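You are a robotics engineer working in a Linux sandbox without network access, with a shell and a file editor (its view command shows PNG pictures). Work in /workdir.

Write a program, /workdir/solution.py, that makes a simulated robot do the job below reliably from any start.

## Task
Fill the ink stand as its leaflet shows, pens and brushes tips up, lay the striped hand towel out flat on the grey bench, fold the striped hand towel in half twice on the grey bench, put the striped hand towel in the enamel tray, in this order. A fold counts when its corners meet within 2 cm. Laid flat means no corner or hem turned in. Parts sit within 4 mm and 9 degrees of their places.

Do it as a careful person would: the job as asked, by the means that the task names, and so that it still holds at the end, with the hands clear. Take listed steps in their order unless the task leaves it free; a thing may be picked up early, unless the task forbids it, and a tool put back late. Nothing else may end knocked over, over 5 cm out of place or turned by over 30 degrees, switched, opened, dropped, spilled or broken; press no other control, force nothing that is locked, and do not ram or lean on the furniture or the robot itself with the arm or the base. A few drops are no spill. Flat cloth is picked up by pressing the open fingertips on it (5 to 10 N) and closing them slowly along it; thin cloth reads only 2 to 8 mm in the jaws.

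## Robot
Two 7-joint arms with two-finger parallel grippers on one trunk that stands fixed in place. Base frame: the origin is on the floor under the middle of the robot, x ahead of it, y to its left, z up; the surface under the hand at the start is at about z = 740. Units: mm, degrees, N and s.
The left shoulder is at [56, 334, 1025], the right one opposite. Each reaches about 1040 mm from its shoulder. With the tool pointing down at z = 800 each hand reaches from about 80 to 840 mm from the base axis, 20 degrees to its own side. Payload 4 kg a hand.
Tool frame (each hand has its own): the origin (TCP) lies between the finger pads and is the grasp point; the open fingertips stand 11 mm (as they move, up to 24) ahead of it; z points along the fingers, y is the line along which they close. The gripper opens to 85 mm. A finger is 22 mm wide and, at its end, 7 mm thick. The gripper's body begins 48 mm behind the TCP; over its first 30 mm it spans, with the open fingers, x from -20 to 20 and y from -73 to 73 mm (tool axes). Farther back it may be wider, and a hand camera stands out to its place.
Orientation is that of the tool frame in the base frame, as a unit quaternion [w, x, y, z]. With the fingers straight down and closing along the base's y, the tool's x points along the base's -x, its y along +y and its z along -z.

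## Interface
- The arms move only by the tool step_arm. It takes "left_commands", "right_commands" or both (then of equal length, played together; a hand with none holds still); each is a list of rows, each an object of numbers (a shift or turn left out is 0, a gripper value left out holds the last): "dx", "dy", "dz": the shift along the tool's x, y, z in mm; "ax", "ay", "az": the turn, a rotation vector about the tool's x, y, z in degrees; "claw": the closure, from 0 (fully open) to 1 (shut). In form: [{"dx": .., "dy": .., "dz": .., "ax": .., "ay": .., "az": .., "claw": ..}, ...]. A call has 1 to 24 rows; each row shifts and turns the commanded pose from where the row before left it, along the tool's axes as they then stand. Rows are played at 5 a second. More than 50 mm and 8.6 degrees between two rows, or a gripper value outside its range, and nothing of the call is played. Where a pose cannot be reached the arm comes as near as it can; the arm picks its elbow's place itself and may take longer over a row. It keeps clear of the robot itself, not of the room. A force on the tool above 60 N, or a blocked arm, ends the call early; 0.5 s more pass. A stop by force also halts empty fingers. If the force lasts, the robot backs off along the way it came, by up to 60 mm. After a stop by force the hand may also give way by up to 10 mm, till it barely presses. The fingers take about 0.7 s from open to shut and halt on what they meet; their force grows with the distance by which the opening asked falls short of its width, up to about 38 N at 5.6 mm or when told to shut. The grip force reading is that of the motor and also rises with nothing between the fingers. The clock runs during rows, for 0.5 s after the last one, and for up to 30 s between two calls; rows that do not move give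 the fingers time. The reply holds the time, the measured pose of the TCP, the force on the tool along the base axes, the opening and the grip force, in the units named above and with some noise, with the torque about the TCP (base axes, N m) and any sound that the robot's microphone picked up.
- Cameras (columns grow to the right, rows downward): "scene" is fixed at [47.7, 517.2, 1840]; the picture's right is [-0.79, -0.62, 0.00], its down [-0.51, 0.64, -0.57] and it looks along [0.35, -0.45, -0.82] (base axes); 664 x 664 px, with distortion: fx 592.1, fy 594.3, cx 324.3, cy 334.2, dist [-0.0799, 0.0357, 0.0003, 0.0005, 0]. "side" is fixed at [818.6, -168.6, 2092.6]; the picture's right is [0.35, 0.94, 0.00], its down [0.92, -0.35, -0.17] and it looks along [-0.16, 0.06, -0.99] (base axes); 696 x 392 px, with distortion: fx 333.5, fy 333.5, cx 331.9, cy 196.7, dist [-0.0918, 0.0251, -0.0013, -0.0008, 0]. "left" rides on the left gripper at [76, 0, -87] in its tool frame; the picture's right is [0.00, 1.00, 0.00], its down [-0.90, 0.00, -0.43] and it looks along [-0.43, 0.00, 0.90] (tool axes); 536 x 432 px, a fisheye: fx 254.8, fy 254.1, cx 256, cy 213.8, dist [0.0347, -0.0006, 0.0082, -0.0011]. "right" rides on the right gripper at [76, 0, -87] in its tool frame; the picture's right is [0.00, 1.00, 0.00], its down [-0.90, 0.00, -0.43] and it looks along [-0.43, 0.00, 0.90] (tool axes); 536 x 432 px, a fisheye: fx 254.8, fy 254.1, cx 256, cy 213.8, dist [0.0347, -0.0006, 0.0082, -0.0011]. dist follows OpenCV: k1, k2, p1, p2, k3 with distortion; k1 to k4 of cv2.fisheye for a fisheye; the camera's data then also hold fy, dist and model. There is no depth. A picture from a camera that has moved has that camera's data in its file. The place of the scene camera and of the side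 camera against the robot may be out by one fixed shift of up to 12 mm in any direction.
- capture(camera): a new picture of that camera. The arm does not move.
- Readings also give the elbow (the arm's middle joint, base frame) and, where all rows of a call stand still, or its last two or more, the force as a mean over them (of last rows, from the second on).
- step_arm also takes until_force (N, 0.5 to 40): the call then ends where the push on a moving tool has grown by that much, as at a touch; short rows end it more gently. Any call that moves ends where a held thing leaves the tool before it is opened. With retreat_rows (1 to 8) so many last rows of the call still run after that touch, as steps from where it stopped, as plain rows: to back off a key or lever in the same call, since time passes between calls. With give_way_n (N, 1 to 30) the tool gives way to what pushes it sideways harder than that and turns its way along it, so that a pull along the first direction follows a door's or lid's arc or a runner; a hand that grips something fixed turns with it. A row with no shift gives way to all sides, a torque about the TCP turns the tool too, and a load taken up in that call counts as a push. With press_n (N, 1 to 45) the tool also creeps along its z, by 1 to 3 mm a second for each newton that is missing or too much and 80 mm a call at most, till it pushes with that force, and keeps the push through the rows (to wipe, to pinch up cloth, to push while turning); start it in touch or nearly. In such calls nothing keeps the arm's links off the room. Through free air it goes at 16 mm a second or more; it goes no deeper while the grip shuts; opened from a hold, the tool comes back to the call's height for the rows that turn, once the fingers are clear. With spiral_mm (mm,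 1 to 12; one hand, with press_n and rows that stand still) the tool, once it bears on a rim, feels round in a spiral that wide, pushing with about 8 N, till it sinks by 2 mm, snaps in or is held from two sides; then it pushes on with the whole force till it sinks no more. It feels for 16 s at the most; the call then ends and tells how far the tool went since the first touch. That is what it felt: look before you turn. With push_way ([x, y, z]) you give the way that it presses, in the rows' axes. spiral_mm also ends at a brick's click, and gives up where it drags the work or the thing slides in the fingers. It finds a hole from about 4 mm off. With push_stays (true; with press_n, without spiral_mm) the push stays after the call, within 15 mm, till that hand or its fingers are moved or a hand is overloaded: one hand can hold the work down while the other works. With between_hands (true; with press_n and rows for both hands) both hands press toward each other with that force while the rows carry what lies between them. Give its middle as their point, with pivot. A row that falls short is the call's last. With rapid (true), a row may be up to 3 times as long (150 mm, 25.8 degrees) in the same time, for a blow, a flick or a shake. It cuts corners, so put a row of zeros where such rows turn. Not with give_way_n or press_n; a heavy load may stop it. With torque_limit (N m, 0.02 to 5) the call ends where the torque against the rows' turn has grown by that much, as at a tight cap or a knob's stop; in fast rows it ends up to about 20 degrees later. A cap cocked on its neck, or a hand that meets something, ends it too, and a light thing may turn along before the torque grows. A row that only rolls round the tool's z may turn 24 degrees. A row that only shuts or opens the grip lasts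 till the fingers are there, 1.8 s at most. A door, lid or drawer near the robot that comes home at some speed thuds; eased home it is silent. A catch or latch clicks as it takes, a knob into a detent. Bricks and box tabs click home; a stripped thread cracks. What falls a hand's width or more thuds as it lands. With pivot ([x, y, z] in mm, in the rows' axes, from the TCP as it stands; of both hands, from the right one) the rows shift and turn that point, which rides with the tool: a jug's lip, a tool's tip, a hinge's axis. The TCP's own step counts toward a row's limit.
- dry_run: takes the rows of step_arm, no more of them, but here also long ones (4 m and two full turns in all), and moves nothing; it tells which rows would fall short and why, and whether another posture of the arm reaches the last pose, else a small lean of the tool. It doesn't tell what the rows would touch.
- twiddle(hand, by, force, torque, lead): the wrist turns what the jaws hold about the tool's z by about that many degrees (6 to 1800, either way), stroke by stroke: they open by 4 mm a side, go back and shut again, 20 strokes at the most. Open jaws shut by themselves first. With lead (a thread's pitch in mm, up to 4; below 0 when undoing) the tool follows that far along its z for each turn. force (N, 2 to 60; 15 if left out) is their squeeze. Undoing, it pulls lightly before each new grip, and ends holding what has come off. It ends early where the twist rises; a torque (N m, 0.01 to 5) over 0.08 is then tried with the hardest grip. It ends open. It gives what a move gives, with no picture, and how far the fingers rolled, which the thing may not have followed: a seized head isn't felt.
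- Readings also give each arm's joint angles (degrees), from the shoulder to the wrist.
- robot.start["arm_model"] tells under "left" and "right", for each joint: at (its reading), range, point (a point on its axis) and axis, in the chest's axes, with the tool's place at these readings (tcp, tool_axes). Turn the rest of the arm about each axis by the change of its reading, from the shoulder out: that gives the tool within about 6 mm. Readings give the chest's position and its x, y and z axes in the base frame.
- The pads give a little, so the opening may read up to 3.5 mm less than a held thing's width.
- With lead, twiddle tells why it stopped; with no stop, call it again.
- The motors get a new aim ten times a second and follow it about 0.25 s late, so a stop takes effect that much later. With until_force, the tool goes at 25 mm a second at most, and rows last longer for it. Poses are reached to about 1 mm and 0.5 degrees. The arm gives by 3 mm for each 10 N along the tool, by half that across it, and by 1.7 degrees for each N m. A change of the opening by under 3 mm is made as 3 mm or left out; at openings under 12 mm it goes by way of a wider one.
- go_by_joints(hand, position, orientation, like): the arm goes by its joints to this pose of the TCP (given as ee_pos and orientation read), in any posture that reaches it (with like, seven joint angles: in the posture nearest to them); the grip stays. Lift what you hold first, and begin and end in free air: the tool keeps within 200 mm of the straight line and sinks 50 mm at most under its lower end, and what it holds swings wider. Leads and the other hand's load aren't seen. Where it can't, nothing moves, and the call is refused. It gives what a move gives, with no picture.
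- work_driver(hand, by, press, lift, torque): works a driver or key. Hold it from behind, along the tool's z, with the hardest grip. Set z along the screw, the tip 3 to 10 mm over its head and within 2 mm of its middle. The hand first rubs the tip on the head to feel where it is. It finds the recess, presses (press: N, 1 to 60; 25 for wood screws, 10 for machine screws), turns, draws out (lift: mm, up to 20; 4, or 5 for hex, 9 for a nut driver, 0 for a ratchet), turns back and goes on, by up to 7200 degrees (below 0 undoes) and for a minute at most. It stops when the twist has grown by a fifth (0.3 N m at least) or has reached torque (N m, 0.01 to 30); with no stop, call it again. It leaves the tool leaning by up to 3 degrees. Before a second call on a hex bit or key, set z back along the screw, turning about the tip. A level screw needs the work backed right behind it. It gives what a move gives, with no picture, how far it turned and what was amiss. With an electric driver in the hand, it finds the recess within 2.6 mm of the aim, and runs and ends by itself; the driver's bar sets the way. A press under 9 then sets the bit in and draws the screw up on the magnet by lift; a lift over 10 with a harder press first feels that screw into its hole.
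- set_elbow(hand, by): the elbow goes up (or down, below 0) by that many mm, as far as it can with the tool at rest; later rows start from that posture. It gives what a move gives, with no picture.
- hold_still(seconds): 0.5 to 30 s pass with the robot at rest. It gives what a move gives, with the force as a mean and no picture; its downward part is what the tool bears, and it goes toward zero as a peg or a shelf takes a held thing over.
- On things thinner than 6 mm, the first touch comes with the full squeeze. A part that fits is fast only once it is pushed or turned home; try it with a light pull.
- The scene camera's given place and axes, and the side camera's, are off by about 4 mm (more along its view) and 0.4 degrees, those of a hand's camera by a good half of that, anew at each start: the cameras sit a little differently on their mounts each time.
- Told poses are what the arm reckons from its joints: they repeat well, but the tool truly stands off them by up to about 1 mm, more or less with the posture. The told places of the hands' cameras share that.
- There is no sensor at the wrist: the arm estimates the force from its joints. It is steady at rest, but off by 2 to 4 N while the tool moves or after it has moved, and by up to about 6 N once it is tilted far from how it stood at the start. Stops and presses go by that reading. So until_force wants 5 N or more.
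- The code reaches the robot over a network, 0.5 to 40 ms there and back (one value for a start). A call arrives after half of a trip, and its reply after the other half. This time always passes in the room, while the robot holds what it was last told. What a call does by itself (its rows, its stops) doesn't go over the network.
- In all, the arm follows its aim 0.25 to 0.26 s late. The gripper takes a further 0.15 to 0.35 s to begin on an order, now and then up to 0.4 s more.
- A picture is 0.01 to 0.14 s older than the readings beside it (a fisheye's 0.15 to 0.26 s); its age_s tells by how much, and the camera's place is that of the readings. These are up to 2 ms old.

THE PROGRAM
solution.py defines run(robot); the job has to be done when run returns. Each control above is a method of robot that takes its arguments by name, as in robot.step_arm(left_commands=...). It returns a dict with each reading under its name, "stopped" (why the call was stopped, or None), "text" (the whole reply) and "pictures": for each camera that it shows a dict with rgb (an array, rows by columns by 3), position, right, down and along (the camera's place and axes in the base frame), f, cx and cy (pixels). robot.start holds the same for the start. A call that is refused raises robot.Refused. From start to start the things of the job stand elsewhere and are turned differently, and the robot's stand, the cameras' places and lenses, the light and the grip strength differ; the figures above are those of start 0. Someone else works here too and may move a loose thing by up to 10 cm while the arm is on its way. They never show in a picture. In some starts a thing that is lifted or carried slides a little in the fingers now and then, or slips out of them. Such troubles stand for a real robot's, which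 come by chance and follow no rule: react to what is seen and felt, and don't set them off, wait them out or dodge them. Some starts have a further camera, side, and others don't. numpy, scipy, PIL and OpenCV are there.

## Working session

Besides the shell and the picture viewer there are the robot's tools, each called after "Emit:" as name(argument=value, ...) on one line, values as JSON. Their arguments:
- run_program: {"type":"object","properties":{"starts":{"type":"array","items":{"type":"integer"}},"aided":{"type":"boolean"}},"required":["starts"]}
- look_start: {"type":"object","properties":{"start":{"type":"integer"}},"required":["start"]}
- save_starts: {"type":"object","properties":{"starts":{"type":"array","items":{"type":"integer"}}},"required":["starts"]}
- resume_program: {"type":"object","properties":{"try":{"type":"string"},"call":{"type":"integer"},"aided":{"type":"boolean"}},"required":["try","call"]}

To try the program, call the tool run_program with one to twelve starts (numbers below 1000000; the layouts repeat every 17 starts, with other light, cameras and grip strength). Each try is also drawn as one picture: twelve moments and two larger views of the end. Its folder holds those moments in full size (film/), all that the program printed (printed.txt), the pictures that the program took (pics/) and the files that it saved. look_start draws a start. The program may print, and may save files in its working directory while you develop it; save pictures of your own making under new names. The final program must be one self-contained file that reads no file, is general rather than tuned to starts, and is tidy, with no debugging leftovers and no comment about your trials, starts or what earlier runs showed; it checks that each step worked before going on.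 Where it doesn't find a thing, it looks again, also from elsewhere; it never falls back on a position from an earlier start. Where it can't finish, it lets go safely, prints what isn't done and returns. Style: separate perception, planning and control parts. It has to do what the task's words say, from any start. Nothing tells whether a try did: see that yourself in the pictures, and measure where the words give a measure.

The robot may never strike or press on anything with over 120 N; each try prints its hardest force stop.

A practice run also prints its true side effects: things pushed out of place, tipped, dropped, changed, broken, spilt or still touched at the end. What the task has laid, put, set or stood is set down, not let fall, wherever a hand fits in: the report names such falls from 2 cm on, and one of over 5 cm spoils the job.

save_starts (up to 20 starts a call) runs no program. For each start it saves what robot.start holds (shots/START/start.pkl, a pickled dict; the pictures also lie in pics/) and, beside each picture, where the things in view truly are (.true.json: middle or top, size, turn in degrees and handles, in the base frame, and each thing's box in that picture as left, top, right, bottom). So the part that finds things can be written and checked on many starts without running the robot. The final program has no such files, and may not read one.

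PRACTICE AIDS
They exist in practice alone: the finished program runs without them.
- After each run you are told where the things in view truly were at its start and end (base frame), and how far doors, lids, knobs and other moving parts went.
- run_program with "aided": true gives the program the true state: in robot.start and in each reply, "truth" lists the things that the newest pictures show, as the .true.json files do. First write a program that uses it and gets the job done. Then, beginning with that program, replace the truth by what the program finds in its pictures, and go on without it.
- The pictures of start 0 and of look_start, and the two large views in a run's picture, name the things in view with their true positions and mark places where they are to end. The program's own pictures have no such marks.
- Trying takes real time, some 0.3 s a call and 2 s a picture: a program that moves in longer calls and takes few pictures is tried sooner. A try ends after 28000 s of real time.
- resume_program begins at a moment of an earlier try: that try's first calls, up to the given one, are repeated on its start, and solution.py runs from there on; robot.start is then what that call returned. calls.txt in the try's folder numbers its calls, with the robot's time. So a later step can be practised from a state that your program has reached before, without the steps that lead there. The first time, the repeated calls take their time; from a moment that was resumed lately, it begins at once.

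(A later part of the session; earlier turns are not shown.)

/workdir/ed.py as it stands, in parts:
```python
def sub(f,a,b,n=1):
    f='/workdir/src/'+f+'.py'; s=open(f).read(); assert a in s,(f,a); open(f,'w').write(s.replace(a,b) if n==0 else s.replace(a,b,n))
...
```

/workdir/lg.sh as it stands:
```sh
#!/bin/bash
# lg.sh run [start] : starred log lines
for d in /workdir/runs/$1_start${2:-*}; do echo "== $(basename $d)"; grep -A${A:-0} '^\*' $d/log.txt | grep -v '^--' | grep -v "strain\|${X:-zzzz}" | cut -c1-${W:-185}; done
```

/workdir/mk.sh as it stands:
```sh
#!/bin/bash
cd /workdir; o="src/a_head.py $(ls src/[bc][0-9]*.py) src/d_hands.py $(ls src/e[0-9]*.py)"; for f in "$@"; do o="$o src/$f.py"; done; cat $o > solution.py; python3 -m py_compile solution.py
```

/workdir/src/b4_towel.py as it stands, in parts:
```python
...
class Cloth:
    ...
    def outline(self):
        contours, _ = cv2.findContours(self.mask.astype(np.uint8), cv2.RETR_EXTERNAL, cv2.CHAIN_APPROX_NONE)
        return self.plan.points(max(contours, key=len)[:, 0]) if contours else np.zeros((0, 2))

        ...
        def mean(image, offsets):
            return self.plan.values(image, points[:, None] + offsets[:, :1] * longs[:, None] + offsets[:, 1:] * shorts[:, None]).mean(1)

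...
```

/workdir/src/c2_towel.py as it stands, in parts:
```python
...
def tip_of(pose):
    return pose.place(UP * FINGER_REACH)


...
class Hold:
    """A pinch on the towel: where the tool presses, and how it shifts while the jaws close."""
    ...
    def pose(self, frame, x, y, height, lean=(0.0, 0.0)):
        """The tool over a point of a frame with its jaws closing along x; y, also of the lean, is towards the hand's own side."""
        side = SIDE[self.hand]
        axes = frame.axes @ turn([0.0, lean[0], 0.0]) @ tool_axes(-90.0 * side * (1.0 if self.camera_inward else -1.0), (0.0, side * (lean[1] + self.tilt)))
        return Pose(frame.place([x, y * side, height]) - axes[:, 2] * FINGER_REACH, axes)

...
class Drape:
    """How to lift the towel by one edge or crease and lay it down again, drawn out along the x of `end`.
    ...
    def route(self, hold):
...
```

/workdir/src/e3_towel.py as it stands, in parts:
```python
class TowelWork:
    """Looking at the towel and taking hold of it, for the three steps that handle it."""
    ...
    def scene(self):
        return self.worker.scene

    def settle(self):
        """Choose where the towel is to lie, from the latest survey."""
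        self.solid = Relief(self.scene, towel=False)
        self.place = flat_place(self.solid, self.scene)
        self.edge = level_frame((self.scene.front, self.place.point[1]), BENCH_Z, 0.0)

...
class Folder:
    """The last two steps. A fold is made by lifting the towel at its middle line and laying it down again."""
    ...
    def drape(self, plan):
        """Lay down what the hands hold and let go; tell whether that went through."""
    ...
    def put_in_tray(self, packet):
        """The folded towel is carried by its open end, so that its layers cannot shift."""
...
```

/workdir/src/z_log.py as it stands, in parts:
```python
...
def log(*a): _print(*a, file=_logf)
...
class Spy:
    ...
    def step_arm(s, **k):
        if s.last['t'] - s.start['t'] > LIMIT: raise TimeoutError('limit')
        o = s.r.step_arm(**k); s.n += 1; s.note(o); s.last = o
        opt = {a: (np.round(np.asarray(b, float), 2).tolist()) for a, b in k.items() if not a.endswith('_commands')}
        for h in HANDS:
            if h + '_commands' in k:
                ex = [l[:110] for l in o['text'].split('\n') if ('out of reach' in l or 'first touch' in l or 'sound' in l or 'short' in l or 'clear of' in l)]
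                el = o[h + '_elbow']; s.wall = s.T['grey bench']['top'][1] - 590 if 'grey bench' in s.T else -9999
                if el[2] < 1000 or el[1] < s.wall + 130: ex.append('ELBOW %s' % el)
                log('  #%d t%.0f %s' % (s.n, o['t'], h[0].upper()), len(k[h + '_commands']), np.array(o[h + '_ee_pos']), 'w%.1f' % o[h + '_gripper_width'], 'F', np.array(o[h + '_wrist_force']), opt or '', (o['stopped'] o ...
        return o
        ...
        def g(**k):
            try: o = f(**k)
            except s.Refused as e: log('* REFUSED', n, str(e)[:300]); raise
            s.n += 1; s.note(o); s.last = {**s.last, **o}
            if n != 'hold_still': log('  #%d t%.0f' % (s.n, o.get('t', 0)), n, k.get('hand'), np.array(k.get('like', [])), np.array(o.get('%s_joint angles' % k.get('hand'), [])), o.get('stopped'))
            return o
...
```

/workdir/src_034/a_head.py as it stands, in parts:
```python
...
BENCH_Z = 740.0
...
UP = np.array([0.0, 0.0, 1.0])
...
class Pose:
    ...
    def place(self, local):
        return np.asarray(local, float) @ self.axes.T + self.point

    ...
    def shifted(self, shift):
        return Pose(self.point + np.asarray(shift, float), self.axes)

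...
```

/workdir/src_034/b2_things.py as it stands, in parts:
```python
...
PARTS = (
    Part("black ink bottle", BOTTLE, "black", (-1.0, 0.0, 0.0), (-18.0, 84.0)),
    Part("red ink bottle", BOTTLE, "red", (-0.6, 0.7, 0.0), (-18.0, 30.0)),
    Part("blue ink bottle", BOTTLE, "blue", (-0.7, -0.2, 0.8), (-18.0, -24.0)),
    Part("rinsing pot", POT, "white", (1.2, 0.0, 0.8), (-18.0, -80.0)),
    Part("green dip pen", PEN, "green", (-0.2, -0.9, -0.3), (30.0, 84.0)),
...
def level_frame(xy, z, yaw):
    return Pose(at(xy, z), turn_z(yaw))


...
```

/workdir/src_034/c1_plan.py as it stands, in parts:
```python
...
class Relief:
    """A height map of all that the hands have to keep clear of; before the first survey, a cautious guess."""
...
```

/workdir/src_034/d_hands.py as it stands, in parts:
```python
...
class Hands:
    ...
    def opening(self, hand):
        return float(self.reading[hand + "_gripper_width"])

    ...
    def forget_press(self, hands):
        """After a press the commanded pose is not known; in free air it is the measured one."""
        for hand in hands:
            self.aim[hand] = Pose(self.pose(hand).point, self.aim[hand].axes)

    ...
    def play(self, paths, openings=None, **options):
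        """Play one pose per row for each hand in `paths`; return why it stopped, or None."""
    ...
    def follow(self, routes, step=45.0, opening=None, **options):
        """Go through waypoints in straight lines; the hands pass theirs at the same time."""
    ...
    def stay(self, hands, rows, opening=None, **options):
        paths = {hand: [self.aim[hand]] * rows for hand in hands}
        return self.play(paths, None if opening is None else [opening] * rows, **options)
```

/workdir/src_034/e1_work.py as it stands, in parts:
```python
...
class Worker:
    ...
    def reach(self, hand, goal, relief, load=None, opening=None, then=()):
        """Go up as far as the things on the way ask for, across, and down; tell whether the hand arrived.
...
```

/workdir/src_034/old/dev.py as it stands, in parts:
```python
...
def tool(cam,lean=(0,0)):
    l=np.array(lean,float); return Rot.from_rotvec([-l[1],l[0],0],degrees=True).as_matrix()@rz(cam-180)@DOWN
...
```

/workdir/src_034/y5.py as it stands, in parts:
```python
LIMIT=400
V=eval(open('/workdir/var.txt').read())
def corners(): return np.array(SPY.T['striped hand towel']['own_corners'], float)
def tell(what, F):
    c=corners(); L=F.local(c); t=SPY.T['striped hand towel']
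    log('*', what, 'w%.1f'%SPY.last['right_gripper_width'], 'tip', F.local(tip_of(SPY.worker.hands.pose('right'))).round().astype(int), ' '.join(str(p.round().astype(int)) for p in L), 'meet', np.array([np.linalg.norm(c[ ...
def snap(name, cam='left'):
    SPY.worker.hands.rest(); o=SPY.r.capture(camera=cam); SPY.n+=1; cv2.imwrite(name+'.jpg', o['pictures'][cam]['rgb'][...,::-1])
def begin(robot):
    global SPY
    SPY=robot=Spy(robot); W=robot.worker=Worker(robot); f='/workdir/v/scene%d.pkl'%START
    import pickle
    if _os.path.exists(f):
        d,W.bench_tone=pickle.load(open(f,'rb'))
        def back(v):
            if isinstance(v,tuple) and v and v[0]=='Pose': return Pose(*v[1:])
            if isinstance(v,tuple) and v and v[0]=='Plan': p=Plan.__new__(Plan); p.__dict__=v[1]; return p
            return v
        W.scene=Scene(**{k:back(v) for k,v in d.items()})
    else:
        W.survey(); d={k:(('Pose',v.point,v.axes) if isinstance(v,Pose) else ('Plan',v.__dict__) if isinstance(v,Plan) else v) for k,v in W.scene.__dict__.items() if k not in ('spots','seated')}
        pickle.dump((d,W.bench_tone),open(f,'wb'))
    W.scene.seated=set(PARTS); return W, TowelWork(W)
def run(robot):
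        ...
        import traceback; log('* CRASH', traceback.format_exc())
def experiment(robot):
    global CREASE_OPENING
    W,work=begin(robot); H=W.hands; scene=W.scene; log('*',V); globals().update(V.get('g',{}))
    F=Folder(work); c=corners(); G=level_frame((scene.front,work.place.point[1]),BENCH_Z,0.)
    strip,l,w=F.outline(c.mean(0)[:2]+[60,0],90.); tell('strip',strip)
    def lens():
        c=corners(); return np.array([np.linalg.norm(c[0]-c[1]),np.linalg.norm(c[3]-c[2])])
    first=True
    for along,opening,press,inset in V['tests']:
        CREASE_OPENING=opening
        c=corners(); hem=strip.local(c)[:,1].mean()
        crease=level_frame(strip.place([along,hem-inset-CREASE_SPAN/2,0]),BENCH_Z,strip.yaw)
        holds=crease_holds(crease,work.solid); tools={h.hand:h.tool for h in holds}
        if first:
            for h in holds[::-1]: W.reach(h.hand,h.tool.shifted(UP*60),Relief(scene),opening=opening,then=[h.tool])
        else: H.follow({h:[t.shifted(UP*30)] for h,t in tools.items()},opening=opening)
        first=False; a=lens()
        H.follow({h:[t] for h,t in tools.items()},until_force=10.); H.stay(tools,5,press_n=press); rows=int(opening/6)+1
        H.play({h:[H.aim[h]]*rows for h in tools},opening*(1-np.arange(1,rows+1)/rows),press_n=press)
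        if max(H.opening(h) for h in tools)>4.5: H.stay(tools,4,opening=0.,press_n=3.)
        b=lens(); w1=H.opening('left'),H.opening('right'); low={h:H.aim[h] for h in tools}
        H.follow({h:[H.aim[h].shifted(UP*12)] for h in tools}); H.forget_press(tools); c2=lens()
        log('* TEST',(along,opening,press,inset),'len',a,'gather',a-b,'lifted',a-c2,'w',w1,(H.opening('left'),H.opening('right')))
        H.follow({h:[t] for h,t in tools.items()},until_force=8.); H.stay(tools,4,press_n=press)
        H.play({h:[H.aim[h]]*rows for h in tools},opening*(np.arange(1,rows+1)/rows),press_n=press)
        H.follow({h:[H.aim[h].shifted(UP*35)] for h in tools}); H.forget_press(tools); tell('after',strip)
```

```bash
cd /workdir; sed -n 64,125p runs/035_start32/calls.txt | tr '\n' ';'; echo; head -75 runs/035_start32/log.txt | cut -c1-220
```

```text
64 129.6 s step_arm;65 131.3 s step_arm;66 132.3 s hold_still;67 132.3 s capture;68 133.4 s hold_still;69 133.4 s capture;70 135.9 s step_arm;71 138.6 s step_arm;72 139.6 s hold_still;73 139.6 s capture;74 143.7 s step_arm;75 144.7 s hold_still;76 144.7 s capture;77 146.6 s step_arm;78 147.6 s hold_still;79 147.6 s capture;80 150.8 s step_arm;81 155.2 s go_by_joints;82 158.5 s go_by_joints;83 159.9 s step_arm;84 164.2 s step_arm;85 165.7 s step_arm;86 179.8 s step_arm;87 181.0 s step_arm;88 186.4 s step_arm;89 187.9 s step_arm;90 192.8 s step_arm;91 194.3 s step_arm;92 196.1 s step_arm;93 199.6 s step_arm;94 203.1 s step_arm;95 204.2 s hold_still;96 204.2 s capture;97 206.2 s step_arm;98 210.4 s step_arm;99 213.9 s step_arm;100 215.4 s step_arm;101 224.5 s step_arm;102 226.4 s step_arm;103 227.2 s step_arm;104 232.6 s step_arm;105 233.3 s step_arm;106 237.4 s step_arm;107 238.7 s step_arm;108 240.6 s step_arm;109 244.5 s step_arm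;110 248.1 s step_arm;111 249.1 s hold_still;112 249.1 s capture;113 250.4 s step_arm;114 251.4 s hold_still;115 251.4 s capture;116 253.3 s step_arm;117 254.3 s hold_still;118 254.3 s capture;119 260.3 s go_by_joints;120 261.7 s step_arm;121 263.6 s step_arm;122 265.2 s step_arm;123 272.7 s step_arm;124 274.0 s step_arm;125 274.7 s step_arm;
  #1 t130 R 8 [ 428.7 -348.9 1077.5] w85.1 F [-0.7  0.1  0.8]  
  #2 t131 L 5 [ 429.9  279.4 1076. ] w85.1 F [-0.1  2.4  0.1]  
  #4 cap left survey<__init__ wall 6
  #6 cap right survey<__init__ wall 8
  #7 t136 L 5 [ 380.7  489.3 1080.4] w85.1 F [0.9 3.6 0.1]  
  #8 t139 R 7 [ 440.1  -70.3 1077.2] w85.1 F [-1.1 -1.7  0.8]  
  #10 cap right survey<__init__ wall 14
* place [442.  -37.4 740. ] 2.0 298.0
  #11 t144 R 3 [ 378.9 -107.1  989.2] w85.1 F [-1.2 -0.5  0.7]  
  #13 cap right inspect<find wall 21
  #14 t147 R 2 [379.8 -17.9 988.9] w85.1 F [-1.3  0.6  0.8]  
  #16 cap right inspect<find wall 25
* #16 t148 inspect right area 1.00 C0.99 h0 f78 c2:4 S0.95 h3 f78 c3:4 S0.94 h0 f78 c0:3 C0.88 h3 f78 c1:5 | open 1.0 top 6 z [1 1 1 1]
* #16 t148 open [449.6 -32.3] 4.7 [] | open 1.0 top 6 z [1 1 1 1]
* FLAT
* #16 t148 fold plan [0.0, 0.0] 40.0 [481.  -37.4] 0.0 7.7 meet [253 257 353 351 440 429] x [ 39  13 269 291] | open 1.0 top 6 z [1 1 1 1]
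  #17 t151 R 7 [565.2 -25.  844.3] w44.5 F [-0.3 -0.1  1.7]  
* strain left 0.51 -6.93 [ 48.39  33.33  -7.46  98.88   5.5   48.14 -63.01]
  #18 t155 go_by_joints left [ -0.   20.6 -16.3  95.7   4.4  64.2 -10.2] [  0.2  20.6 -16.1  95.7   4.4  64.3  -9.9] None
  #19 t158 go_by_joints left [ 48.4  33.3  -7.5  98.9   5.5  48.1 -63. ] [ 48.6  33.2  -7.1  98.9   5.3  48.1 -62.5] None
  #20 t160 L 1 [334.8 -42.  843.6] w44.0 F [-1.6  2.1  0.7]  
  #21 t164 L 2 [335.5 -41.1 769.2] w44.0 F [0.3 1.7 2.2] {'until_force': 10.0} 
  #21 t164 R 2 [564.5 -24.2 769.1] w44.5 F [-3.8  0.4 -0.7] {'until_force': 10.0} 
  #22 t166 L 5 [334.7 -42.4 763.3] w44.5 F [-1.5  1.5  9.4] {'press_n': 9.0} 
  #22 t166 R 5 [565.4 -23.3 763.5] w44.8 F [-4.4 -1.6  9.2] {'press_n': 9.0} 
  #23 t180 L 8 [335.3 -42.9 765.8] w2.5 F [-1.5  2.  10.2] {'press_n': 9.0} 
  #23 t180 R 8 [566.9 -23.3 765.8] w3.1 F [-0.6 -1.   8.7] {'press_n': 9.0} 
  #24 t181 L 1 [334.7 -41.2 772.8] w2.5 F [0.1 2.6 1.7]  
  #24 t181 R 1 [564.5 -24.2 772.1] w2.5 F [-1.6 -1.4  2.1]  
* #24 t181 took {'left': (2.5, None), 'right': (2.5, None)} l->c1:157 r->c3:159 | open 0.92 top 23 z [1 1 1 1]
  #25 t186 L 24 [264.8  70.9 966.8] w2.5 F [1.3 3.2 0.9]  
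  #25 t186 R 24 [ 356.8 -135.4  968.8] w2.5 F [-1.3  1.1  0.5]  
  #26 t188 L 5 [265.   75.8 965.4] w2.5 F [0.  2.5 2.5]  
  #26 t188 R 5 [ 265.9 -149.5  967.6] w2.5 F [-1.1 -0.2  0.2]  
* #26 t188 fold hangs meet [251 251  10  33 261 241] x [-55 -54 -43 -74] | open 0.11 top 218 z [46 43 42 50]
  #27 t193 L 22 [495.5  77.5 773.3] w2.5 F [0.9 4.2 3.1]  
  #27 t193 R 22 [ 497.1 -151.3  775.3] w2.5 F [-3.8  0.9  1.4]  
* #27 t193 fold laid True 40.0 meet [255 257   7   9 264 248] x [21 23 20 23] | open 0.51 top 27 z [1 1 1 3]
  #28 t194 L 2 [495.3  77.  773.7] w22.4 F [1.1 5.2 1.6]  
  #28 t194 R 2 [ 496.1 -151.6  775. ] w22.4 F [-4.7  0.3  0.6]  
  #29 t196 L 6 [515.8  77.3 852.6] w22.4 F [ 1.3  1.6 -0.4]  
  #29 t196 R 6 [ 516.9 -151.3  854.3] w22.4 F [-2.7  1.2 -0.4]  
  #30 t200 L 11 [ 377.6  489.1 1079.1] w22.4 F [0.8 1.5 2.9]  
  #31 t203 R 15 [339.6 -35.9 989.5] w85.1 F [-1.1 -0.6 -0.8]  
  #33 cap right look_down<look_down wall 129
* #33 t204 fold seen area 0.50 [405.  -34.4] 0.0 261.0 178.0 97.5 meet [255 257   7   9 264 248] x [22 24 20 23] | open 0.54 top 7 z [1 1 1 3]
* #33 t204 fold plan [7.0, 7.0] 40.0 [432.  -37.4] 0.0 23.2 meet [255 257   7   9 264 248] x [22 24 20 23] | open 0.54 top 7 z [1 1 1 3]
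  #34 t206 R 6 [479.  -33.5 845.3] w50.4 F [-3.  -3.   0.6]  
  #35 t210 L 14 [331.9 -34.9 844.9] w50.4 F [-1.1  2.7  2.4]  
  #36 t214 L 2 [332.1 -34.7 769.4] w50.4 F [0.5 0.4 1.8] {'until_force': 10.0} 
  #36 t214 R 2 [478.4 -34.5 769.9] w50.4 F [-2.   1.2  1.5] {'until_force': 10.0} 
  #37 t215 L 5 [332.4 -34.9 764.2] w50.7 F [-1.5  4.2  7.2] {'press_n': 9.0} 
  #37 t215 R 5 [477.9 -34.  763.5] w50.7 F [-2.5  0.4  6.4] {'press_n': 9.0} 
  #38 t224 L 9 [332.8 -35.2 767.5] w5.3 F [0.4 1.  8.8] {'press_n': 9.0} 
  #38 t224 R 9 [478.7 -33.3 766.7] w3.1 F [-3.4  0.6 10.3] {'press_n': 9.0} 
  #39 t226 L 4 [332.1 -34.4 768.1] w2.5 F [-0.4  3.3  2.9] {'press_n': 3.0} 
  #39 t226 R 4 [478.5 -33.7 766.9] w2.8 F [-1.9  0.1  3.5] {'press_n': 3.0} 
  #40 t227 L 1 [331.8 -34.6 779.7] w2.5 F [0.1 2.9 0.4]  
  #40 t227 R 1 [477.6 -34.4 777.5] w2.8 F [-0.5  0.7  0.4]  
* #40 t227 took {'left': (2.5, None), 'right': (2.8, None)} l->c1:109 r->c3:183 | open 0.46 top 34 z [2 1 1 1]
  #41 t233 L 24 [266.7  33.6 916.8] w2.5 F [-1.5  3.9  2.9]  
  #41 t233 R 24 [ 277.7 -106.4  916.7] w2.8 F [-1.9  0.2  0.1]  
  #42 t233 L 1 [265.3  33.8 917.1] w2.5 F [0.9 4.3 1. ]  
  #42 t233 R 1 [ 265.3 -107.9  916.1] w2.8 F [-1.8  0.6  0.7]  
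* #42 t233 fold hangs meet [ 11  59 169 147 139 176] x [-63  47 -12 -64] | open 0.17 top 172 z [46  1 -5 56]
  #43 t237 L 18 [446.7  34.6 774.7] w2.5 F [-0.8  1.9  1.9]  
  #43 t237 R 18 [ 446.1 -108.9  773.8] w2.8 F [-3.5  0.6 -1. ]  
* #43 t237 fold laid True 40.0 meet [  6  60 195 198 200 192] x [ 26  -9 -61  30] | open 0.34 top 37 z [  1 -67 -36   3]
  #44 t239 L 2 [446.9  34.8 774.6] w22.4 F [-0.7  1.6  0.8]  
  #44 t239 R 2 [ 446.2 -108.8  773.9] w21.6 F [-3.5  0.7 -0.9]  
  #45 t241 L 6 [467.7  34.7 853.9] w22.4 F [-0.4  4.1  0.2]  
  #45 t241 R 6 [ 466.7 -108.1  853.2] w21.6 F [-1.3 -0.7  2. ]  
  #46 t244 L 13 [ 378.7  488.2 1078.8] w22.4 F [0.2 1.7 0.6]  
  #47 t248 R 15 [314.3 -35.4 988.5] w85.1 F [-2.1  0.8  1.9]  
  #49 cap right look_down<look_down wall 253
```

```bash
cd /workdir; ./lg.sh 032 | cut -c1-200; cat src/b3_scene.py | head -75; rm -f v/scene*.pkl
python3 - <<'E'
s=open('/workdir/src/y5.py').read()
s=s[:s.index('def experiment')]
s=s.replace("W.scene.seated=set(PARTS); return W, TowelWork(W)","W.scene.seated=set(PARTS); work=TowelWork.__new__(TowelWork); work.worker,work.hands,work.holds=W,W.hands,{}; work.settle(); return W, work")
s=s.replace("LIMIT=400","LIMIT=150; INSET=19.; OPEN2=50.")
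open('/workdir/src/y5.py','w').write(s)
open('/workdir/src/x1.py','w').write('''
def lens():
    c=corners(); return np.array([np.linalg.norm(c[0]-c[3]),np.linalg.norm(c[1]-c[2])])
def experiment(robot):
    W,work=begin(robot); H=W.hands; scene=W.scene; log('*',V); front=scene.front
    G=level_frame((front,0),BENCH_Z,0.); tell('start',G); c=corners(); a=lens()
    hem=c[:,0].mean(); mid=c[:,1].mean()
    for v in V:
        v={**dict(tl=7,tr=7,near=14,far=22,op=50,press=9.,rows=9,dy=0,end=0,lift=40),**v}
        span=177-v['near']-v['far']; crease=level_frame((hem+v['near']+span/2,mid+v['dy']),BENCH_Z,90.)
        holds=[Hold(h,None,v['op'],np.zeros(2),h=='left',None,t) for h,t in (('left',v['tl']),('right',v['tr']))]
        for h in holds: h.tool=h.pose(crease,0.,span/2,5+0.1*abs(h.tilt))
        tools={h.hand:h.tool for h in holds}
        plan=Drape(crease,level_frame((front+134,mid),BENCH_Z,0.),span-2,114.,40.,front)
        if H.aim['left'].point[2]>900:
            for h in holds[::-1]: W.reach(h.hand,h.tool.shifted(UP*60),Relief(scene),opening=v['op'],then=[h.tool,*plan.route(h)])
        else: H.follow({h:[t.shifted(UP*25)] for h,t in tools.items()},opening=v['op'])
        H.follow({h:[t] for h,t in tools.items()},until_force=10.); H.stay(tools,5,press_n=v['press'])
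        say=lambda w: log('*',w,'gather',a-lens(),'w %.1f %.1f'%(H.opening('left'),H.opening('right')),'z %.1f'%tip_of(H.pose('left'))[2],'grip',SPY.last['left_grasp_force'])
        say('down'); ops=v['op']+(v['end']-v['op'])*np.arange(1,v['rows']+1)/v['rows']
        for part in np.array_split(ops,3):
            H.play({h:[H.aim[h]]*len(part) for h in tools},part,press_n=v['press']); say('close')
        H.follow({h:[H.aim[h].shifted(UP*12)] for h in tools}); H.forget_press(tools); say('up12')
        H.follow({h:[H.aim[h].shifted(UP*v['lift'])] for h in tools},step=15.); say('up'); snap('up%d'%SPY.n); g=a-lens()
        if g[1]>g[0]-25:
            work.holds={h.hand:h for h in holds}; F=Folder(work); F.drape(plan); F.outline(plan.end.place([-54,0,0])); tell('end',G); return
        H.follow({h:[t] for h,t in tools.items()},until_force=8.,step=15.); H.stay(tools,4,press_n=v['press'])
        H.play({h:[H.aim[h]]*9 for h in tools},v['op']*np.arange(1,10)/9,press_n=v['press'])
        H.follow({h:[H.aim[h].shifted(UP*35)] for h in tools}); H.forget_press(tools); tell('after',G); say('after')
''')
E
echo "[dict()]" > var.txt; ./mk.sh z_log y5 x1
```

```text
== 032_start32
* {'tests': [(0, 50.0, 9.0, 20.0), (-76, 50.0, 20.0, 20.0), (76, 50.0, 4.0, 20.0), (-38, 36.0, 20.0, 20.0), (38, 50.0, 9.0, 11.0), (-114, 36.0, 9.0, 20.0), (114, 62.0, 9.0, 20.0)]}
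* #5 t166 fold seen area 0.50 -87.6 358.8 132.1 95.4 meet [  5   7 354 357 361 350] | open 0.52 top 5 z [2 3 1 1]
* strip w85.1 tip [ -2  59 224] [-182   61    2] [172  60   3] [179  60   1] [-178   57    1] meet [  5   7 354 357 361 350] top 5 0.52
* TEST (0, 50.0, 9.0, 20.0) len [354.3 357.4] gather [49.6 44.5] lifted [48.  42.1] w (3.9, 3.9) (3.9, 3.9)
* after w50.4 tip [  0 -52  29] [-180   58    2] [163  61   3] [176  58   1] [-179   54    1] meet [  4  13 343 355 356 342] top 12 0.51
* TEST (-76, 50.0, 20.0, 20.0) len [343.4 355.5] gather [56.1 50.9] lifted [60.4 49.7] w (2.5, 2.5) (2.5, 2.5)
* after w57.1 tip [-76 -44  -9] [-157   60    1] [141  73   3] [155  71   1] [-160   54    1] meet [  6  14 298 315 311 301] top 21 0.46
* TEST (76, 50.0, 4.0, 20.0) len [236.3 253.5] gather [9.  4.5] lifted [8.  1.3] w (1.7, 0.0) (1.7, 0.0)
* after w50.1 tip [ 76 -48  36] [-88  80   1] [144  77   3] [156  76   1] [-99  68   1] meet [ 15  12 232 254 244 242] top 20 0.38
* TEST (-38, 36.0, 20.0, 20.0) len [232.1 254.6] gather [35.5 31.6] lifted [25.8  3.5] w (3.6, 2.0) (2.5, 2.0)
* after w36.1 tip [-38 -35  25] [-85  80   1] [146  77   3] [157  76   1] [-106   57    1] meet [ 30  11 231 263 242 252] top 21 0.38
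* TEST (38, 50.0, 9.0, 11.0) len [231.1 263.6] gather [33.9 30.4] lifted [32.  26.9] w (10.4, 12.9) (10.4, 12.3)
* after w50.4 tip [ 38 -31  32] [-93  82   1] [146  77   3] [160  76   1] [-116   61    1] meet [ 31  14 239 276 253 262] top 29 0.4
* TEST (-114, 36.0, 9.0, 20.0) len [239.1 276.2] gather [-21.1 -18.4] lifted [-19.  -18.2] w (0.0, 0.0) (0.0, 0.0)
* after w36.1 tip [-115  -39   33] [-104   80    2] [146  77   3] [160  76   1] [-126   58    1] meet [ 31  14 250 286 264 272] top 31 0.41
* TEST (114, 62.0, 9.0, 20.0) len [250.1 286.5] gather [24.1 23.1] lifted [24.  22.3] w (8.4, 3.1) (8.4, 3.1)
* after w62.4 tip [114 -39  29] [-103   80    1] [148  73   3] [162  70   1] [-126   58    1] meet [ 31  14 251 288 265 274] top 33 0.42
@dataclass
class Scene:
    """What is known of the bench: from a survey, and from closer looks since."""
    plan: Plan
    bench: np.ndarray
    bare: np.ndarray
    front: float
    leaflet: Pose
    behind: np.ndarray
    stand: Pose
    board: Pose
    board_size: np.ndarray
    tray: Pose
    towel: np.ndarray = None
    spots: dict = field(default_factory=dict)
    seated: set = field(default_factory=set)

    def resample(self, mask, plan):
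        return self.plan.values(mask, plan.xy) > 0.5

    def furniture(self, plan, tray=True):
        """Mask in another plan of all that cannot be the towel on the bench."""
        mask = ~self.resample(self.bench & ~self.behind, plan)
        if self.board is not None:
            mask |= plan.inside(footprint(self.board, self.board_size + 4.0)) & ~coloured(plan, "stripe") & (plan.tones[..., 2] < -0.15)
        if tray and self.tray is not None:
            mask |= plan.inside(footprint(self.tray, TRAY_SIZE + 14.0))
        return mask

    def floor_under(self, xy):
        for frame, size, z in ((self.stand, STAND_SIZE, STAND_TOP), (self.board, self.board_size, BOARD_TOP), (self.tray, TRAY_SIZE, TRAY_FLOOR)):
            if frame is not None and (np.abs(frame.local(at(xy, 0.0))[:2]) < size / 2).all():
                return z
        return BENCH_Z

    def towel_middle(self):
        return None if self.towel is None else self.plan.xy[self.towel].mean(0)

    def towel_seen(self, cloth):
        """Where the towel lay before, the bench is bare now."""
        if self.towel is not None:
            self.bare |= grown(self.towel, 8) & self.bench
        mask = cloth.plan.values(cloth.mask, self.plan.xy) > 0.5
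        self.towel = mask if mask.any() else None

    def towel_moved(self, place):
        """Till it is seen again, the towel is taken to lie about a place."""
        if self.towel is not None:
            self.bare |= grown(self.towel, 8) & self.bench
        self.towel = self.plan.inside(footprint(place, (200.0, 260.0)))

    def seat_of(self, part, turned=0.0):
        return level_frame(self.stand.place(at(part.seat, 0.0)), SEAT_Z, self.stand.yaw + turned)


SURVEY_LOW, SURVEY_HIGH = (150.0, -860.0), (1000.0, 580.0)


def find_bench(plan, before):
    """The mask of the bench's top and the x of its front edge, which things may hide in part."""
    grey = opened(closed(coloured(plan, "bench"), 2), 6)
    bench = hull_of(blobs(grey, 1)[0]) if before is None else grown(before.bench, 4)
    columns = (grey & bench).any(0) & (np.abs(plan.xy[0, :, 1] - plan.xy[bench][:, 1].mean()) < 450.0)
    front = float(np.percentile(plan.xy[(grey & bench)[:, columns].argmax(0), 0, 0], 30))
    return (bench if before is None else before.bench) & (plan.xy[..., 0] >= front), front


def read_scene(views, before):
    """Make a Scene from views that cover the bench. A stand or tray that is covered now is taken to be where it was `before`."""
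    plan = Plan(views, SURVEY_LOW, SURVEY_HIGH, BENCH_Z + 20.0, 2.0)
    ground = Plan(views, SURVEY_LOW, SURVEY_HIGH, BENCH_Z, 2.0)
    bench, front = find_bench(ground, before)
    leaflet, behind = find_leaflet(plan)
    board, board_size = find_board(plan)
    shaded = (np.abs(plan.tones[..., 1:]) < 0.06).all(-1) & (plan.tones[..., 0] < 0.15) & (plan.tones[..., 0] > -0.4)
```

Emit:
resume_program(try="035_start32", call=96, aided=true)

```text
start 32: the program ran to its end; ended at 265 s after 29 calls; force stops 0; side effects: none; picture: runs/036_start32/film.png
truly, at the start (base frame, mm): ink stand middle [677.0, -92.0, 753.0], turned -103.0 degrees; black ink bottle middle [648.0, 216.0, 776.0], turned -166.0 degrees; red ink bottle middle [654.0, 301.0, 776.0], turned 132.0 degrees; blue ink bottle middle [670.0, 128.0, 767.0], turned 129.0 degrees; rinsing pot middle [595.0, 82.0, 766.0], turned 118.0 degrees; green dip pen middle [452.0, 270.0, 764.0], turned -1.0 degrees; orange dip pen middle [366.0, 270.0, 764.0], turned -1.0 degrees; purple ink brush middle [495.0, 269.0, 764.0], turned -1.0 degrees; yellow ink brush middle [409.0, 270.0, 764.0], turned -1.0 degrees; striped hand towel middle [549.0, -81.0, 761.0], its own corners [[499.0, -171.0, 743.0], [492.0, -28.0, 741.0], [521.0, -72.0, 787.0], [620.0, -167.0, 778.0]], 26% lying open; grey bench top [686.0, -66.0, 740.0], turned -90.0 degrees; towel tray top [484.0, -349.0, 744.0], turned -89.0 degrees; pen board middle [498.0, 269.0, 749.0], turned -91.0 degrees; enamel tray middle [484.0, -349.0, 752.0], turned -89.0 degrees
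truly, at the end (base frame, mm): ink stand middle [677.0, -92.0, 753.0], turned -103.0 degrees; black ink bottle middle [648.0, 216.0, 776.0], turned -166.0 degrees; red ink bottle middle [654.0, 301.0, 776.0], turned 132.0 degrees; blue ink bottle middle [670.0, 128.0, 767.0], turned 129.0 degrees; rinsing pot middle [611.0, 82.0, 766.0], turned 115.0 degrees; green dip pen middle [452.0, 270.0, 764.0], turned -1.0 degrees; orange dip pen middle [366.0, 270.0, 764.0], turned -1.0 degrees; purple ink brush middle [495.0, 269.0, 764.0], turned -1.0 degrees; yellow ink brush middle [409.0, 270.0, 764.0], turned -1.0 degrees; striped hand towel middle [381.0, -35.0, 743.0], its own corners [[324.0, 51.0, 741.0], [318.0, 46.0, 742.0], [316.0, 50.0, 744.0], [329.0, 51.0, 745.0]], 26% lying open; grey bench top [686.0, -66.0, 740.0], turned -90.0 degrees; towel tray top [484.0, -349.0, 744.0], turned -89.0 degrees; pen board middle [498.0, 269.0, 749.0], turned -91.0 degrees; enamel tray middle [484.0, -349.0, 752.0], turned -89.0 degrees
```

```bash
cd /workdir; ./lg.sh 036
```

```text
== 036_start32
* [{}]
* start w85.1 tip [149 -72 313] [24 94  1] [26 87  1] [  22 -170    1] [  25 -161    3] meet [255 257   7   9 264 248] top 7 0.54
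* down gather [-0.  0.] w 50.7 50.7 z 740.4 grip 1.1
* close gather [20.9 22. ] w 31.6 31.6 z 743.0 grip 1.5
* close gather [36.9 38. ] w 15.7 15.7 z 743.9 grip 2.6
* close gather [51. 42.] w 5.6 5.3 z 743.7 grip 5.4
* up12 gather [49.  38.9] w 5.3 5.3 z 750.0 grip 3.8
* up gather [90.  78.9] w 5.3 5.3 z 789.7 grip 3.9
* #22 t249 fold hangs meet [17  3  5 18  5 19] x [-45 -47 -48 -56] | open 0.07 top 170 z [43 40 39 56]
* #23 t254 fold laid True 40.0 meet [ 6  4  7 12  7 12] x [27 22 20 32] | open 0.25 top 29 z [1 2 4 5]
* #29 t265 fold seen area 0.26 [381.5 -34. ] 0.0 178.0 136.0 97.2 meet [ 6  4  7 13  8 12] x [28 22 20 33] | open 0.26 top 11 z [1 2 4 5]
* end w85.1 tip [ 20 -36 225] [28 51  1] [22 46  2] [20 50  4] [33 51  5] meet [ 6  4  7 13  8 12] top 11 0.26
```

```bash
cd /workdir; python3 - <<'E'
from ed import *
sub('x1',"for part in np.array_split(ops,3):","for part in np.array_split(ops,v['parts']):")
sub('x1',"end=0,lift=40)","end=0,lift=40,parts=1,tray=0)")
sub('x1',"F.outline(plan.end.place([-54,0,0])); tell('end',G); return","P=F.outline(plan.end.place([-54,0,0])); tell('end',G)\n            if v['tray']: log('* TRAY',F.put_in_tray(P))\n            return")
E
echo "[dict(near=10,end=5.,rows=8,tray=1)]" > var.txt; ./mk.sh z_log y5 x1; cat ed.py
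```

```text
def sub(f,a,b,n=1):
    f='/workdir/src/'+f+'.py'; s=open(f).read(); assert a in s,(f,a); open(f,'w').write(s.replace(a,b) if n==0 else s.replace(a,b,n))
def cut(f,a,b,new):
    f='/workdir/src/'+f+'.py'; s=open(f).read(); i=s.index(a); j=s.index(b,i) if b else len(s); open(f,'w').write(s[:i]+new+s[j:])
def add(f,new):
    open('/workdir/src/'+f+'.py','a').write(new)
```

Emit:
resume_program(try="035_start32", call=96, aided=true)

```text
start 32: the program ran to its end; ended at 240 s after 17 calls; force stops 0; side effects: studio towel on the floor; picture: runs/037_start32/film.png
truly, at the start (base frame, mm): ink stand middle [677.0, -92.0, 753.0], turned -103.0 degrees; black ink bottle middle [648.0, 216.0, 776.0], turned -166.0 degrees; red ink bottle middle [654.0, 301.0, 776.0], turned 132.0 degrees; blue ink bottle middle [670.0, 128.0, 767.0], turned 129.0 degrees; rinsing pot middle [595.0, 82.0, 766.0], turned 118.0 degrees; green dip pen middle [452.0, 270.0, 764.0], turned -1.0 degrees; orange dip pen middle [366.0, 270.0, 764.0], turned -1.0 degrees; purple ink brush middle [495.0, 269.0, 764.0], turned -1.0 degrees; yellow ink brush middle [409.0, 270.0, 764.0], turned -1.0 degrees; striped hand towel middle [549.0, -81.0, 761.0], its own corners [[499.0, -171.0, 743.0], [492.0, -28.0, 741.0], [521.0, -72.0, 787.0], [620.0, -167.0, 778.0]], 26% lying open; grey bench top [686.0, -66.0, 740.0], turned -90.0 degrees; towel tray top [484.0, -349.0, 744.0], turned -89.0 degrees; pen board middle [498.0, 269.0, 749.0], turned -91.0 degrees; enamel tray middle [484.0, -349.0, 752.0], turned -89.0 degrees
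truly, at the end (base frame, mm): ink stand middle [677.0, -92.0, 753.0], turned -103.0 degrees; black ink bottle middle [648.0, 216.0, 776.0], turned -166.0 degrees; red ink bottle middle [654.0, 301.0, 776.0], turned 132.0 degrees; blue ink bottle middle [670.0, 128.0, 767.0], turned 129.0 degrees; rinsing pot middle [611.0, 82.0, 766.0], turned 115.0 degrees; green dip pen middle [452.0, 270.0, 764.0], turned -1.0 degrees; orange dip pen middle [366.0, 270.0, 764.0], turned -1.0 degrees; purple ink brush middle [495.0, 269.0, 764.0], turned -1.0 degrees; yellow ink brush middle [409.0, 270.0, 764.0], turned -1.0 degrees; striped hand towel middle [223.0, -169.0, 27.0], its own corners [[171.0, -29.0, 55.0], [186.0, -57.0, 52.0], [337.0, -223.0, 11.0], [356.0, -157.0, 2.0]], 39% lying open; grey bench top [686.0, -66.0, 740.0], turned -90.0 degrees; towel tray top [484.0, -349.0, 744.0], turned -89.0 degrees; enamel tray middle [484.0, -349.0, 752.0], turned -89.0 degrees; pen board middle [498.0, 269.0, 749.0], turned -91.0 degrees
```

```bash
cd /workdir; ./lg.sh 037; tail -32 runs/037_start32/log.txt | cut -c1-170
```

```text
== 037_start32
* [{'near': 10, 'end': 5.0, 'rows': 8, 'tray': 1}]
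* start w85.1 tip [ 47 -36 226] [24 94  1] [26 87  1] [  22 -170    1] [  25 -161    3] meet [255 257   7   9 264 248] top 7 0.54
* down gather [-0.  0.] w 50.7 51.2 z 740.5 grip 0.9
* close gather [42.9 38. ] w 8.1 5.9 z 745.0 grip 17.0
* up12 gather [48.  41.9] w 6.4 5.6 z 752.0 grip 6.8
* up gather [95.  91.9] w 5.6 5.6 z 791.3 grip 5.2
* #10 t229 fold hangs meet [62 47 24  9 64 43] x [ 14  -2 -19 -24] | open 0.12 top 168 z [  1   1 -38 -30]
* #10 t229 fold laid False 40.0 meet [62 47 24  9 64 43] x [ 14  -2 -19 -24] | open 0.12 top 168 z [  1   1 -38 -30]
* #14 t236 fold seen area 0.00 None None None None meet [231 228  31  69 259 203] x [-125 -110   41   60] | open 0.39 top -667 z [-685 -688 -729 -738]
* end w84.8 tip [ 20 -38 225] [-125  -29 -685] [-110  -57 -688] [  41 -223 -729] [  60 -157 -738] meet [231 228  31  69 259 203] top -667 0.39
* CRASH Traceback (most recent call last):
  #5 t220 L 8 [332.6 -40.  768.8] w8.1 F [0.  2.2 9.9] {'press_n': 9.0} 
  #5 t220 R 8 [478.8 -37.  766.7] w5.9 F [-1.6  1.3  8. ] {'press_n': 9.0} 
* close gather [42.9 38. ] w 8.1 5.9 z 745.0 grip 17.0
  #6 t223 L 1 [331.1 -37.9 775.8] w6.4 F [-0.5  2.6  1.2]  
  #6 t223 R 1 [476.7 -38.6 773.3] w5.6 F [-3.6  0.9  0.3]  
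* up12 gather [48.  41.9] w 6.4 5.6 z 752.0 grip 6.8
  #7 t224 L 3 [331.5 -37.6 815.1] w5.6 F [-0.3  2.1 -1.2]  
  #7 t224 R 3 [478.1 -38.4 813.5] w5.6 F [-0.9 -0.1 -0.1]  
* up gather [95.  91.9] w 5.6 5.6 z 791.3 grip 5.2
  #10 t229 L 23 [269.5  35.5 918.1] w5.3 F [-1.   3.1  1.4]  in row 19 (left hand): the held thing left the tool; the commanded pose is now the
  #10 t229 R 23 [ 319.8 -102.   917.4] w5.3 F [-1.3 -2.   1.8]  in row 19 (left hand): the held thing left the tool; the commanded pose is now the
* #10 t229 fold hangs meet [62 47 24  9 64 43] x [ 14  -2 -19 -24] | open 0.12 top 168 z [  1   1 -38 -30]
* #10 t229 fold laid False 40.0 meet [62 47 24  9 64 43] x [ 14  -2 -19 -24] | open 0.12 top 168 z [  1   1 -38 -30]
  #11 t232 L 11 [ 379.1  490.9 1080.1] w5.3 F [-0.6  4.   0.7]  
  #12 t235 R 12 [312.5 -37.6 988.2] w84.8 F [-2.7 -1.4  0.2]  
  #14 cap right look_down<look_down wall 96
* #14 t236 fold seen area 0.00 None None None None meet [231 228  31  69 259 203] x [-125 -110   41   60] | open 0.39 top -667 z [-685 -688 -729 -738]
* end w84.8 tip [ 20 -38 225] [-125  -29 -685] [-110  -57 -688] [  41 -223 -729] [  60 -157 -738] meet [231 228  31  69 259 203] top -667 0.39
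  #15 t239 R 8 [ 420.1 -344.7  988.3] w84.8 F [-0.5 -1.1  1.7]  
  #17 cap right look_down<look_down wall 107
* CRASH Traceback (most recent call last):
  File "solution.py", line 2684, in run
    try: experiment(robot)
         ~~~~~~~~~~^^^^^^^
  File "solution.py", line 2713, in experiment
    if v['tray']: log('* TRAY',F.put_in_tray(P))
                               ~~~~~~~~~~~~~^^^
  File "solution.py", line 2527, in put_in_tray
    if packet.frame.place([packet.depth / 2, 0.0, 0.0])[0] > front + TOWEL_WIDTH / 2 - TAIL_OVERHANG + 12.0:
       ^^^^^^^^^^^^
AttributeError: 'NoneType' object has no attribute 'frame'
```

```bash
cd /workdir; sed -n 8,45p runs/036_start32/log.txt | cut -c1-200; tail -20 runs/036_start32/calls.txt | tr '\n' ';'; ls runs/036_start32 runs/036_start32/pics | head -40
```

```text
* [{}]
* start w85.1 tip [149 -72 313] [24 94  1] [26 87  1] [  22 -170    1] [  25 -161    3] meet [255 257   7   9 264 248] top 7 0.54
  #11 t221 R 6 [478.3 -39.2 829.1] w50.4 F [-3.   0.8  1.2]  
  #12 t225 L 14 [334.4 -37.7 831.2] w50.4 F [-0.4  1.  -0.4]  
  #13 t228 L 2 [335.  -37.5 771.6] w50.4 F [1.1 1.7 0.7] {'until_force': 10.0} 
  #13 t228 R 2 [479.2 -38.4 769.4] w50.4 F [-1.   1.2  1. ] {'until_force': 10.0} 
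  #14 t230 L 5 [335.8 -38.  764.2] w50.7 F [-1.   2.3 10. ] {'press_n': 9.0} 
  #14 t230 R 5 [478.1 -37.8 763.3] w50.7 F [-0.9 -1.9  9.4] {'press_n': 9.0} 
* down gather [-0.  0.] w 50.7 50.7 z 740.4 grip 1.1
  #15 t232 L 3 [336.4 -38.7 766.8] w31.6 F [0.6 3.2 9.2] {'press_n': 9.0} 
  #15 t232 R 3 [478.9 -36.3 765.8] w31.6 F [-3.2  0.5  9.6] {'press_n': 9.0} 
* close gather [20.9 22. ] w 31.6 31.6 z 743.0 grip 1.5
  #16 t234 L 3 [336.7 -39.  767.7] w15.7 F [ 0.3  2.1 10.6] {'press_n': 9.0} 
  #16 t234 R 3 [478.7 -36.6 767. ] w15.7 F [-2.4  0.9  9.4] {'press_n': 9.0} 
* close gather [36.9 38. ] w 15.7 15.7 z 743.9 grip 2.6
  #17 t240 L 3 [336.8 -39.  767.5] w5.6 F [0.2 3.6 8.7] {'press_n': 9.0} 
  #17 t240 R 3 [479.1 -37.2 766.9] w5.3 F [-3.2  0.1  8.6] {'press_n': 9.0} 
* close gather [51. 42.] w 5.6 5.3 z 743.7 grip 5.4
  #18 t241 L 1 [336.3 -37.5 773.8] w5.3 F [-0.4  2.6 -0.6]  
  #18 t241 R 1 [477.5 -39.1 773.9] w5.3 F [-0.7  0.9  2.2]  
* up12 gather [49.  38.9] w 5.3 5.3 z 750.0 grip 3.8
  #19 t243 L 3 [336.1 -37.6 813.5] w5.3 F [0.1 1.3 1.1]  
  #19 t243 R 3 [477.6 -38.5 813.5] w5.3 F [-3.4  1.2  1.1]  
* up gather [90.  78.9] w 5.3 5.3 z 789.7 grip 3.9
  #22 t249 L 23 [262.5  34.8 915.7] w5.3 F [0.6 2.7 2.2]  
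  #22 t249 R 23 [ 263.5 -108.6  915.6] w5.3 F [-1.9  0.9  1.5]  
* #22 t249 fold hangs meet [17  3  5 18  5 19] x [-45 -47 -48 -56] | open 0.07 top 170 z [43 40 39 56]
  #23 t254 L 18 [444.4  35.8 774.1] w5.3 F [0.  5.  3.1]  
  #23 t254 R 18 [ 444.5 -108.4  775. ] w5.3 F [-2.3 -1.2  0.9]  
* #23 t254 fold laid True 40.0 meet [ 6  4  7 12  7 12] x [27 22 20 32] | open 0.25 top 29 z [1 2 4 5]
  #24 t255 L 2 [444.4  35.8 774.2] w22.1 F [0. 5. 3.]  
  #24 t255 R 2 [ 445.3 -108.5  775.4] w22.1 F [-2.3 -1.1  1.3]  
  #25 t257 L 6 [464.9  36.3 853.3] w22.1 F [0.4 2.9 0.8]  
  #25 t257 R 6 [ 465.6 -108.5  854.5] w22.1 F [-0.9 -0.7  1. ]  
  #26 t261 L 13 [ 377.3  490.8 1077.5] w22.1 F [0.8 3.5 1.7]  
  #27 t264 R 15 [312.9 -35.5 988.6] w85.1 F [-0.4  0.3  1.1]  
  #29 cap right look_down<look_down wall 222
* #29 t265 fold seen area 0.26 [381.5 -34. ] 0.0 178.0 136.0 97.2 meet [ 6  4  7 13  8 12] x [28 22 20 33] | open 0.26 top 11 z [1 2 4 5]
106 217.1 s capture;107 220.7 s step_arm;108 224.8 s step_arm;109 228.5 s step_arm;110 230.1 s step_arm;111 232.4 s step_arm;112 233.9 s step_arm;113 240.0 s step_arm;114 240.7 s step_arm;115 242.6 s step_arm;116 243.6 s hold_still;117 243.6 s capture;118 248.7 s step_arm;119 253.6 s step_arm;120 254.9 s step_arm;121 256.8 s step_arm;122 260.8 s step_arm;123 264.3 s step_arm;124 265.3 s hold_still;125 265.3 s capture;runs/036_start32:
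calls.txt
cap004.pkl
cap006.pkl
cap010.pkl
cap029.pkl
film
film.png
i029.jpg
log.txt
pics
printed.txt
solution.py
up19.jpg

runs/036_start32/pics:
123_right.json
123_right.png
127_left.json
127_left.png
129_right.json
129_right.png
134_right.json
134_right.png
147_left.json
147_left.png
156_right.json
156_right.png
```

```bash
cd /workdir; python3 - <<'E'
from ed import *
sub('x1',"ops=v['op']+(v['end']-v['op'])*np.arange(1,v['rows']+1)/v['rows']","ops=np.r_[np.linspace(v['op'],14.,7)[1:],v['end']]")
sub('x1',"'grip',SPY.last['left_grasp_force'])","'grip',SPY.last['left_grasp_force'],SPY.last['right_grasp_force'])")
sub('x1',"F.drape(plan); P=","assert F.drape(plan); P=")
sub('z_log',"'w%.1f' % o[h + '_gripper_width'],","'w%.1f g%.0f' % (o[h + '_gripper_width'], o[h + '_grasp_force']),")
E
echo "[dict(near=12,end=3.3,tray=1)]" > var.txt; ./mk.sh z_log y5 x1
```

```text
(no output)
```

Emit:
resume_program(try="035_start32", call=96, aided=true)

```text
start 32: the program ran to its end; ended at 286 s after 35 calls; force stops 0; side effects: studio towel is still touched; picture: runs/038_start32/film.png
truly, at the start (base frame, mm): ink stand middle [677.0, -92.0, 753.0], turned -103.0 degrees; black ink bottle middle [648.0, 216.0, 776.0], turned -166.0 degrees; red ink bottle middle [654.0, 301.0, 776.0], turned 132.0 degrees; blue ink bottle middle [670.0, 128.0, 767.0], turned 129.0 degrees; rinsing pot middle [595.0, 82.0, 766.0], turned 118.0 degrees; green dip pen middle [452.0, 270.0, 764.0], turned -1.0 degrees; orange dip pen middle [366.0, 270.0, 764.0], turned -1.0 degrees; purple ink brush middle [495.0, 269.0, 764.0], turned -1.0 degrees; yellow ink brush middle [409.0, 270.0, 764.0], turned -1.0 degrees; striped hand towel middle [549.0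, -81.0, 761.0], its own corners [[499.0, -171.0, 743.0], [492.0, -28.0, 741.0], [521.0, -72.0, 787.0], [620.0, -167.0, 778.0]], 26% lying open; grey bench top [686.0, -66.0, 740.0], turned -90.0 degrees; towel tray top [484.0, -349.0, 744.0], turned -89.0 degrees; pen board middle [498.0, 269.0, 749.0], turned -91.0 degrees; enamel tray middle [484.0, -349.0, 752.0], turned -89.0 degrees
truly, at the end (base frame, mm): ink stand middle [677.0, -92.0, 753.0], turned -103.0 degrees; black ink bottle middle [648.0, 216.0, 776.0], turned -166.0 degrees; red ink bottle middle [654.0, 301.0, 776.0], turned 132.0 degrees; blue ink bottle middle [670.0, 128.0, 767.0], turned 129.0 degrees; rinsing pot middle [611.0, 82.0, 766.0], turned 115.0 degrees; green dip pen middle [452.0, 270.0, 764.0], turned -1.0 degrees; orange dip pen middle [366.0, 270.0, 764.0], turned -1.0 degrees; purple ink brush middle [495.0, 269.0, 764.0], turned -1.0 degrees; yellow ink brush middle [409.0, 270.0, 764.0], turned -1.0 degrees; striped hand towel middle [405.0, -260.0, 757.0], its own corners [[476.0, -148.0, 742.0], [283.0, -179.0, 686.0], [333.0, -210.0, 743.0], [565.0, -372.0, 777.0]], 50% lying open; grey bench top [686.0, -66.0, 740.0], turned -90.0 degrees; towel tray top [484.0, -349.0, 744.0], turned -89.0 degrees; enamel tray middle [484.0, -349.0, 752.0], turned -89.0 degrees; yellow t-shirt middle [866.0, -559.0, 772.0], its own corners (two of the hem, then the upper outer ends) [[861.0, -480.0, 741.0], [869.0, -552.0, 741.0], [767.0, -608.0, 741.0], [942.0, -504.0, 741.0]], the middle of its top edge [843.0, -643.0, 745.0], 20% lying open; pen board middle [498.0, 269.0, 749.0], turned -91.0 degrees
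```

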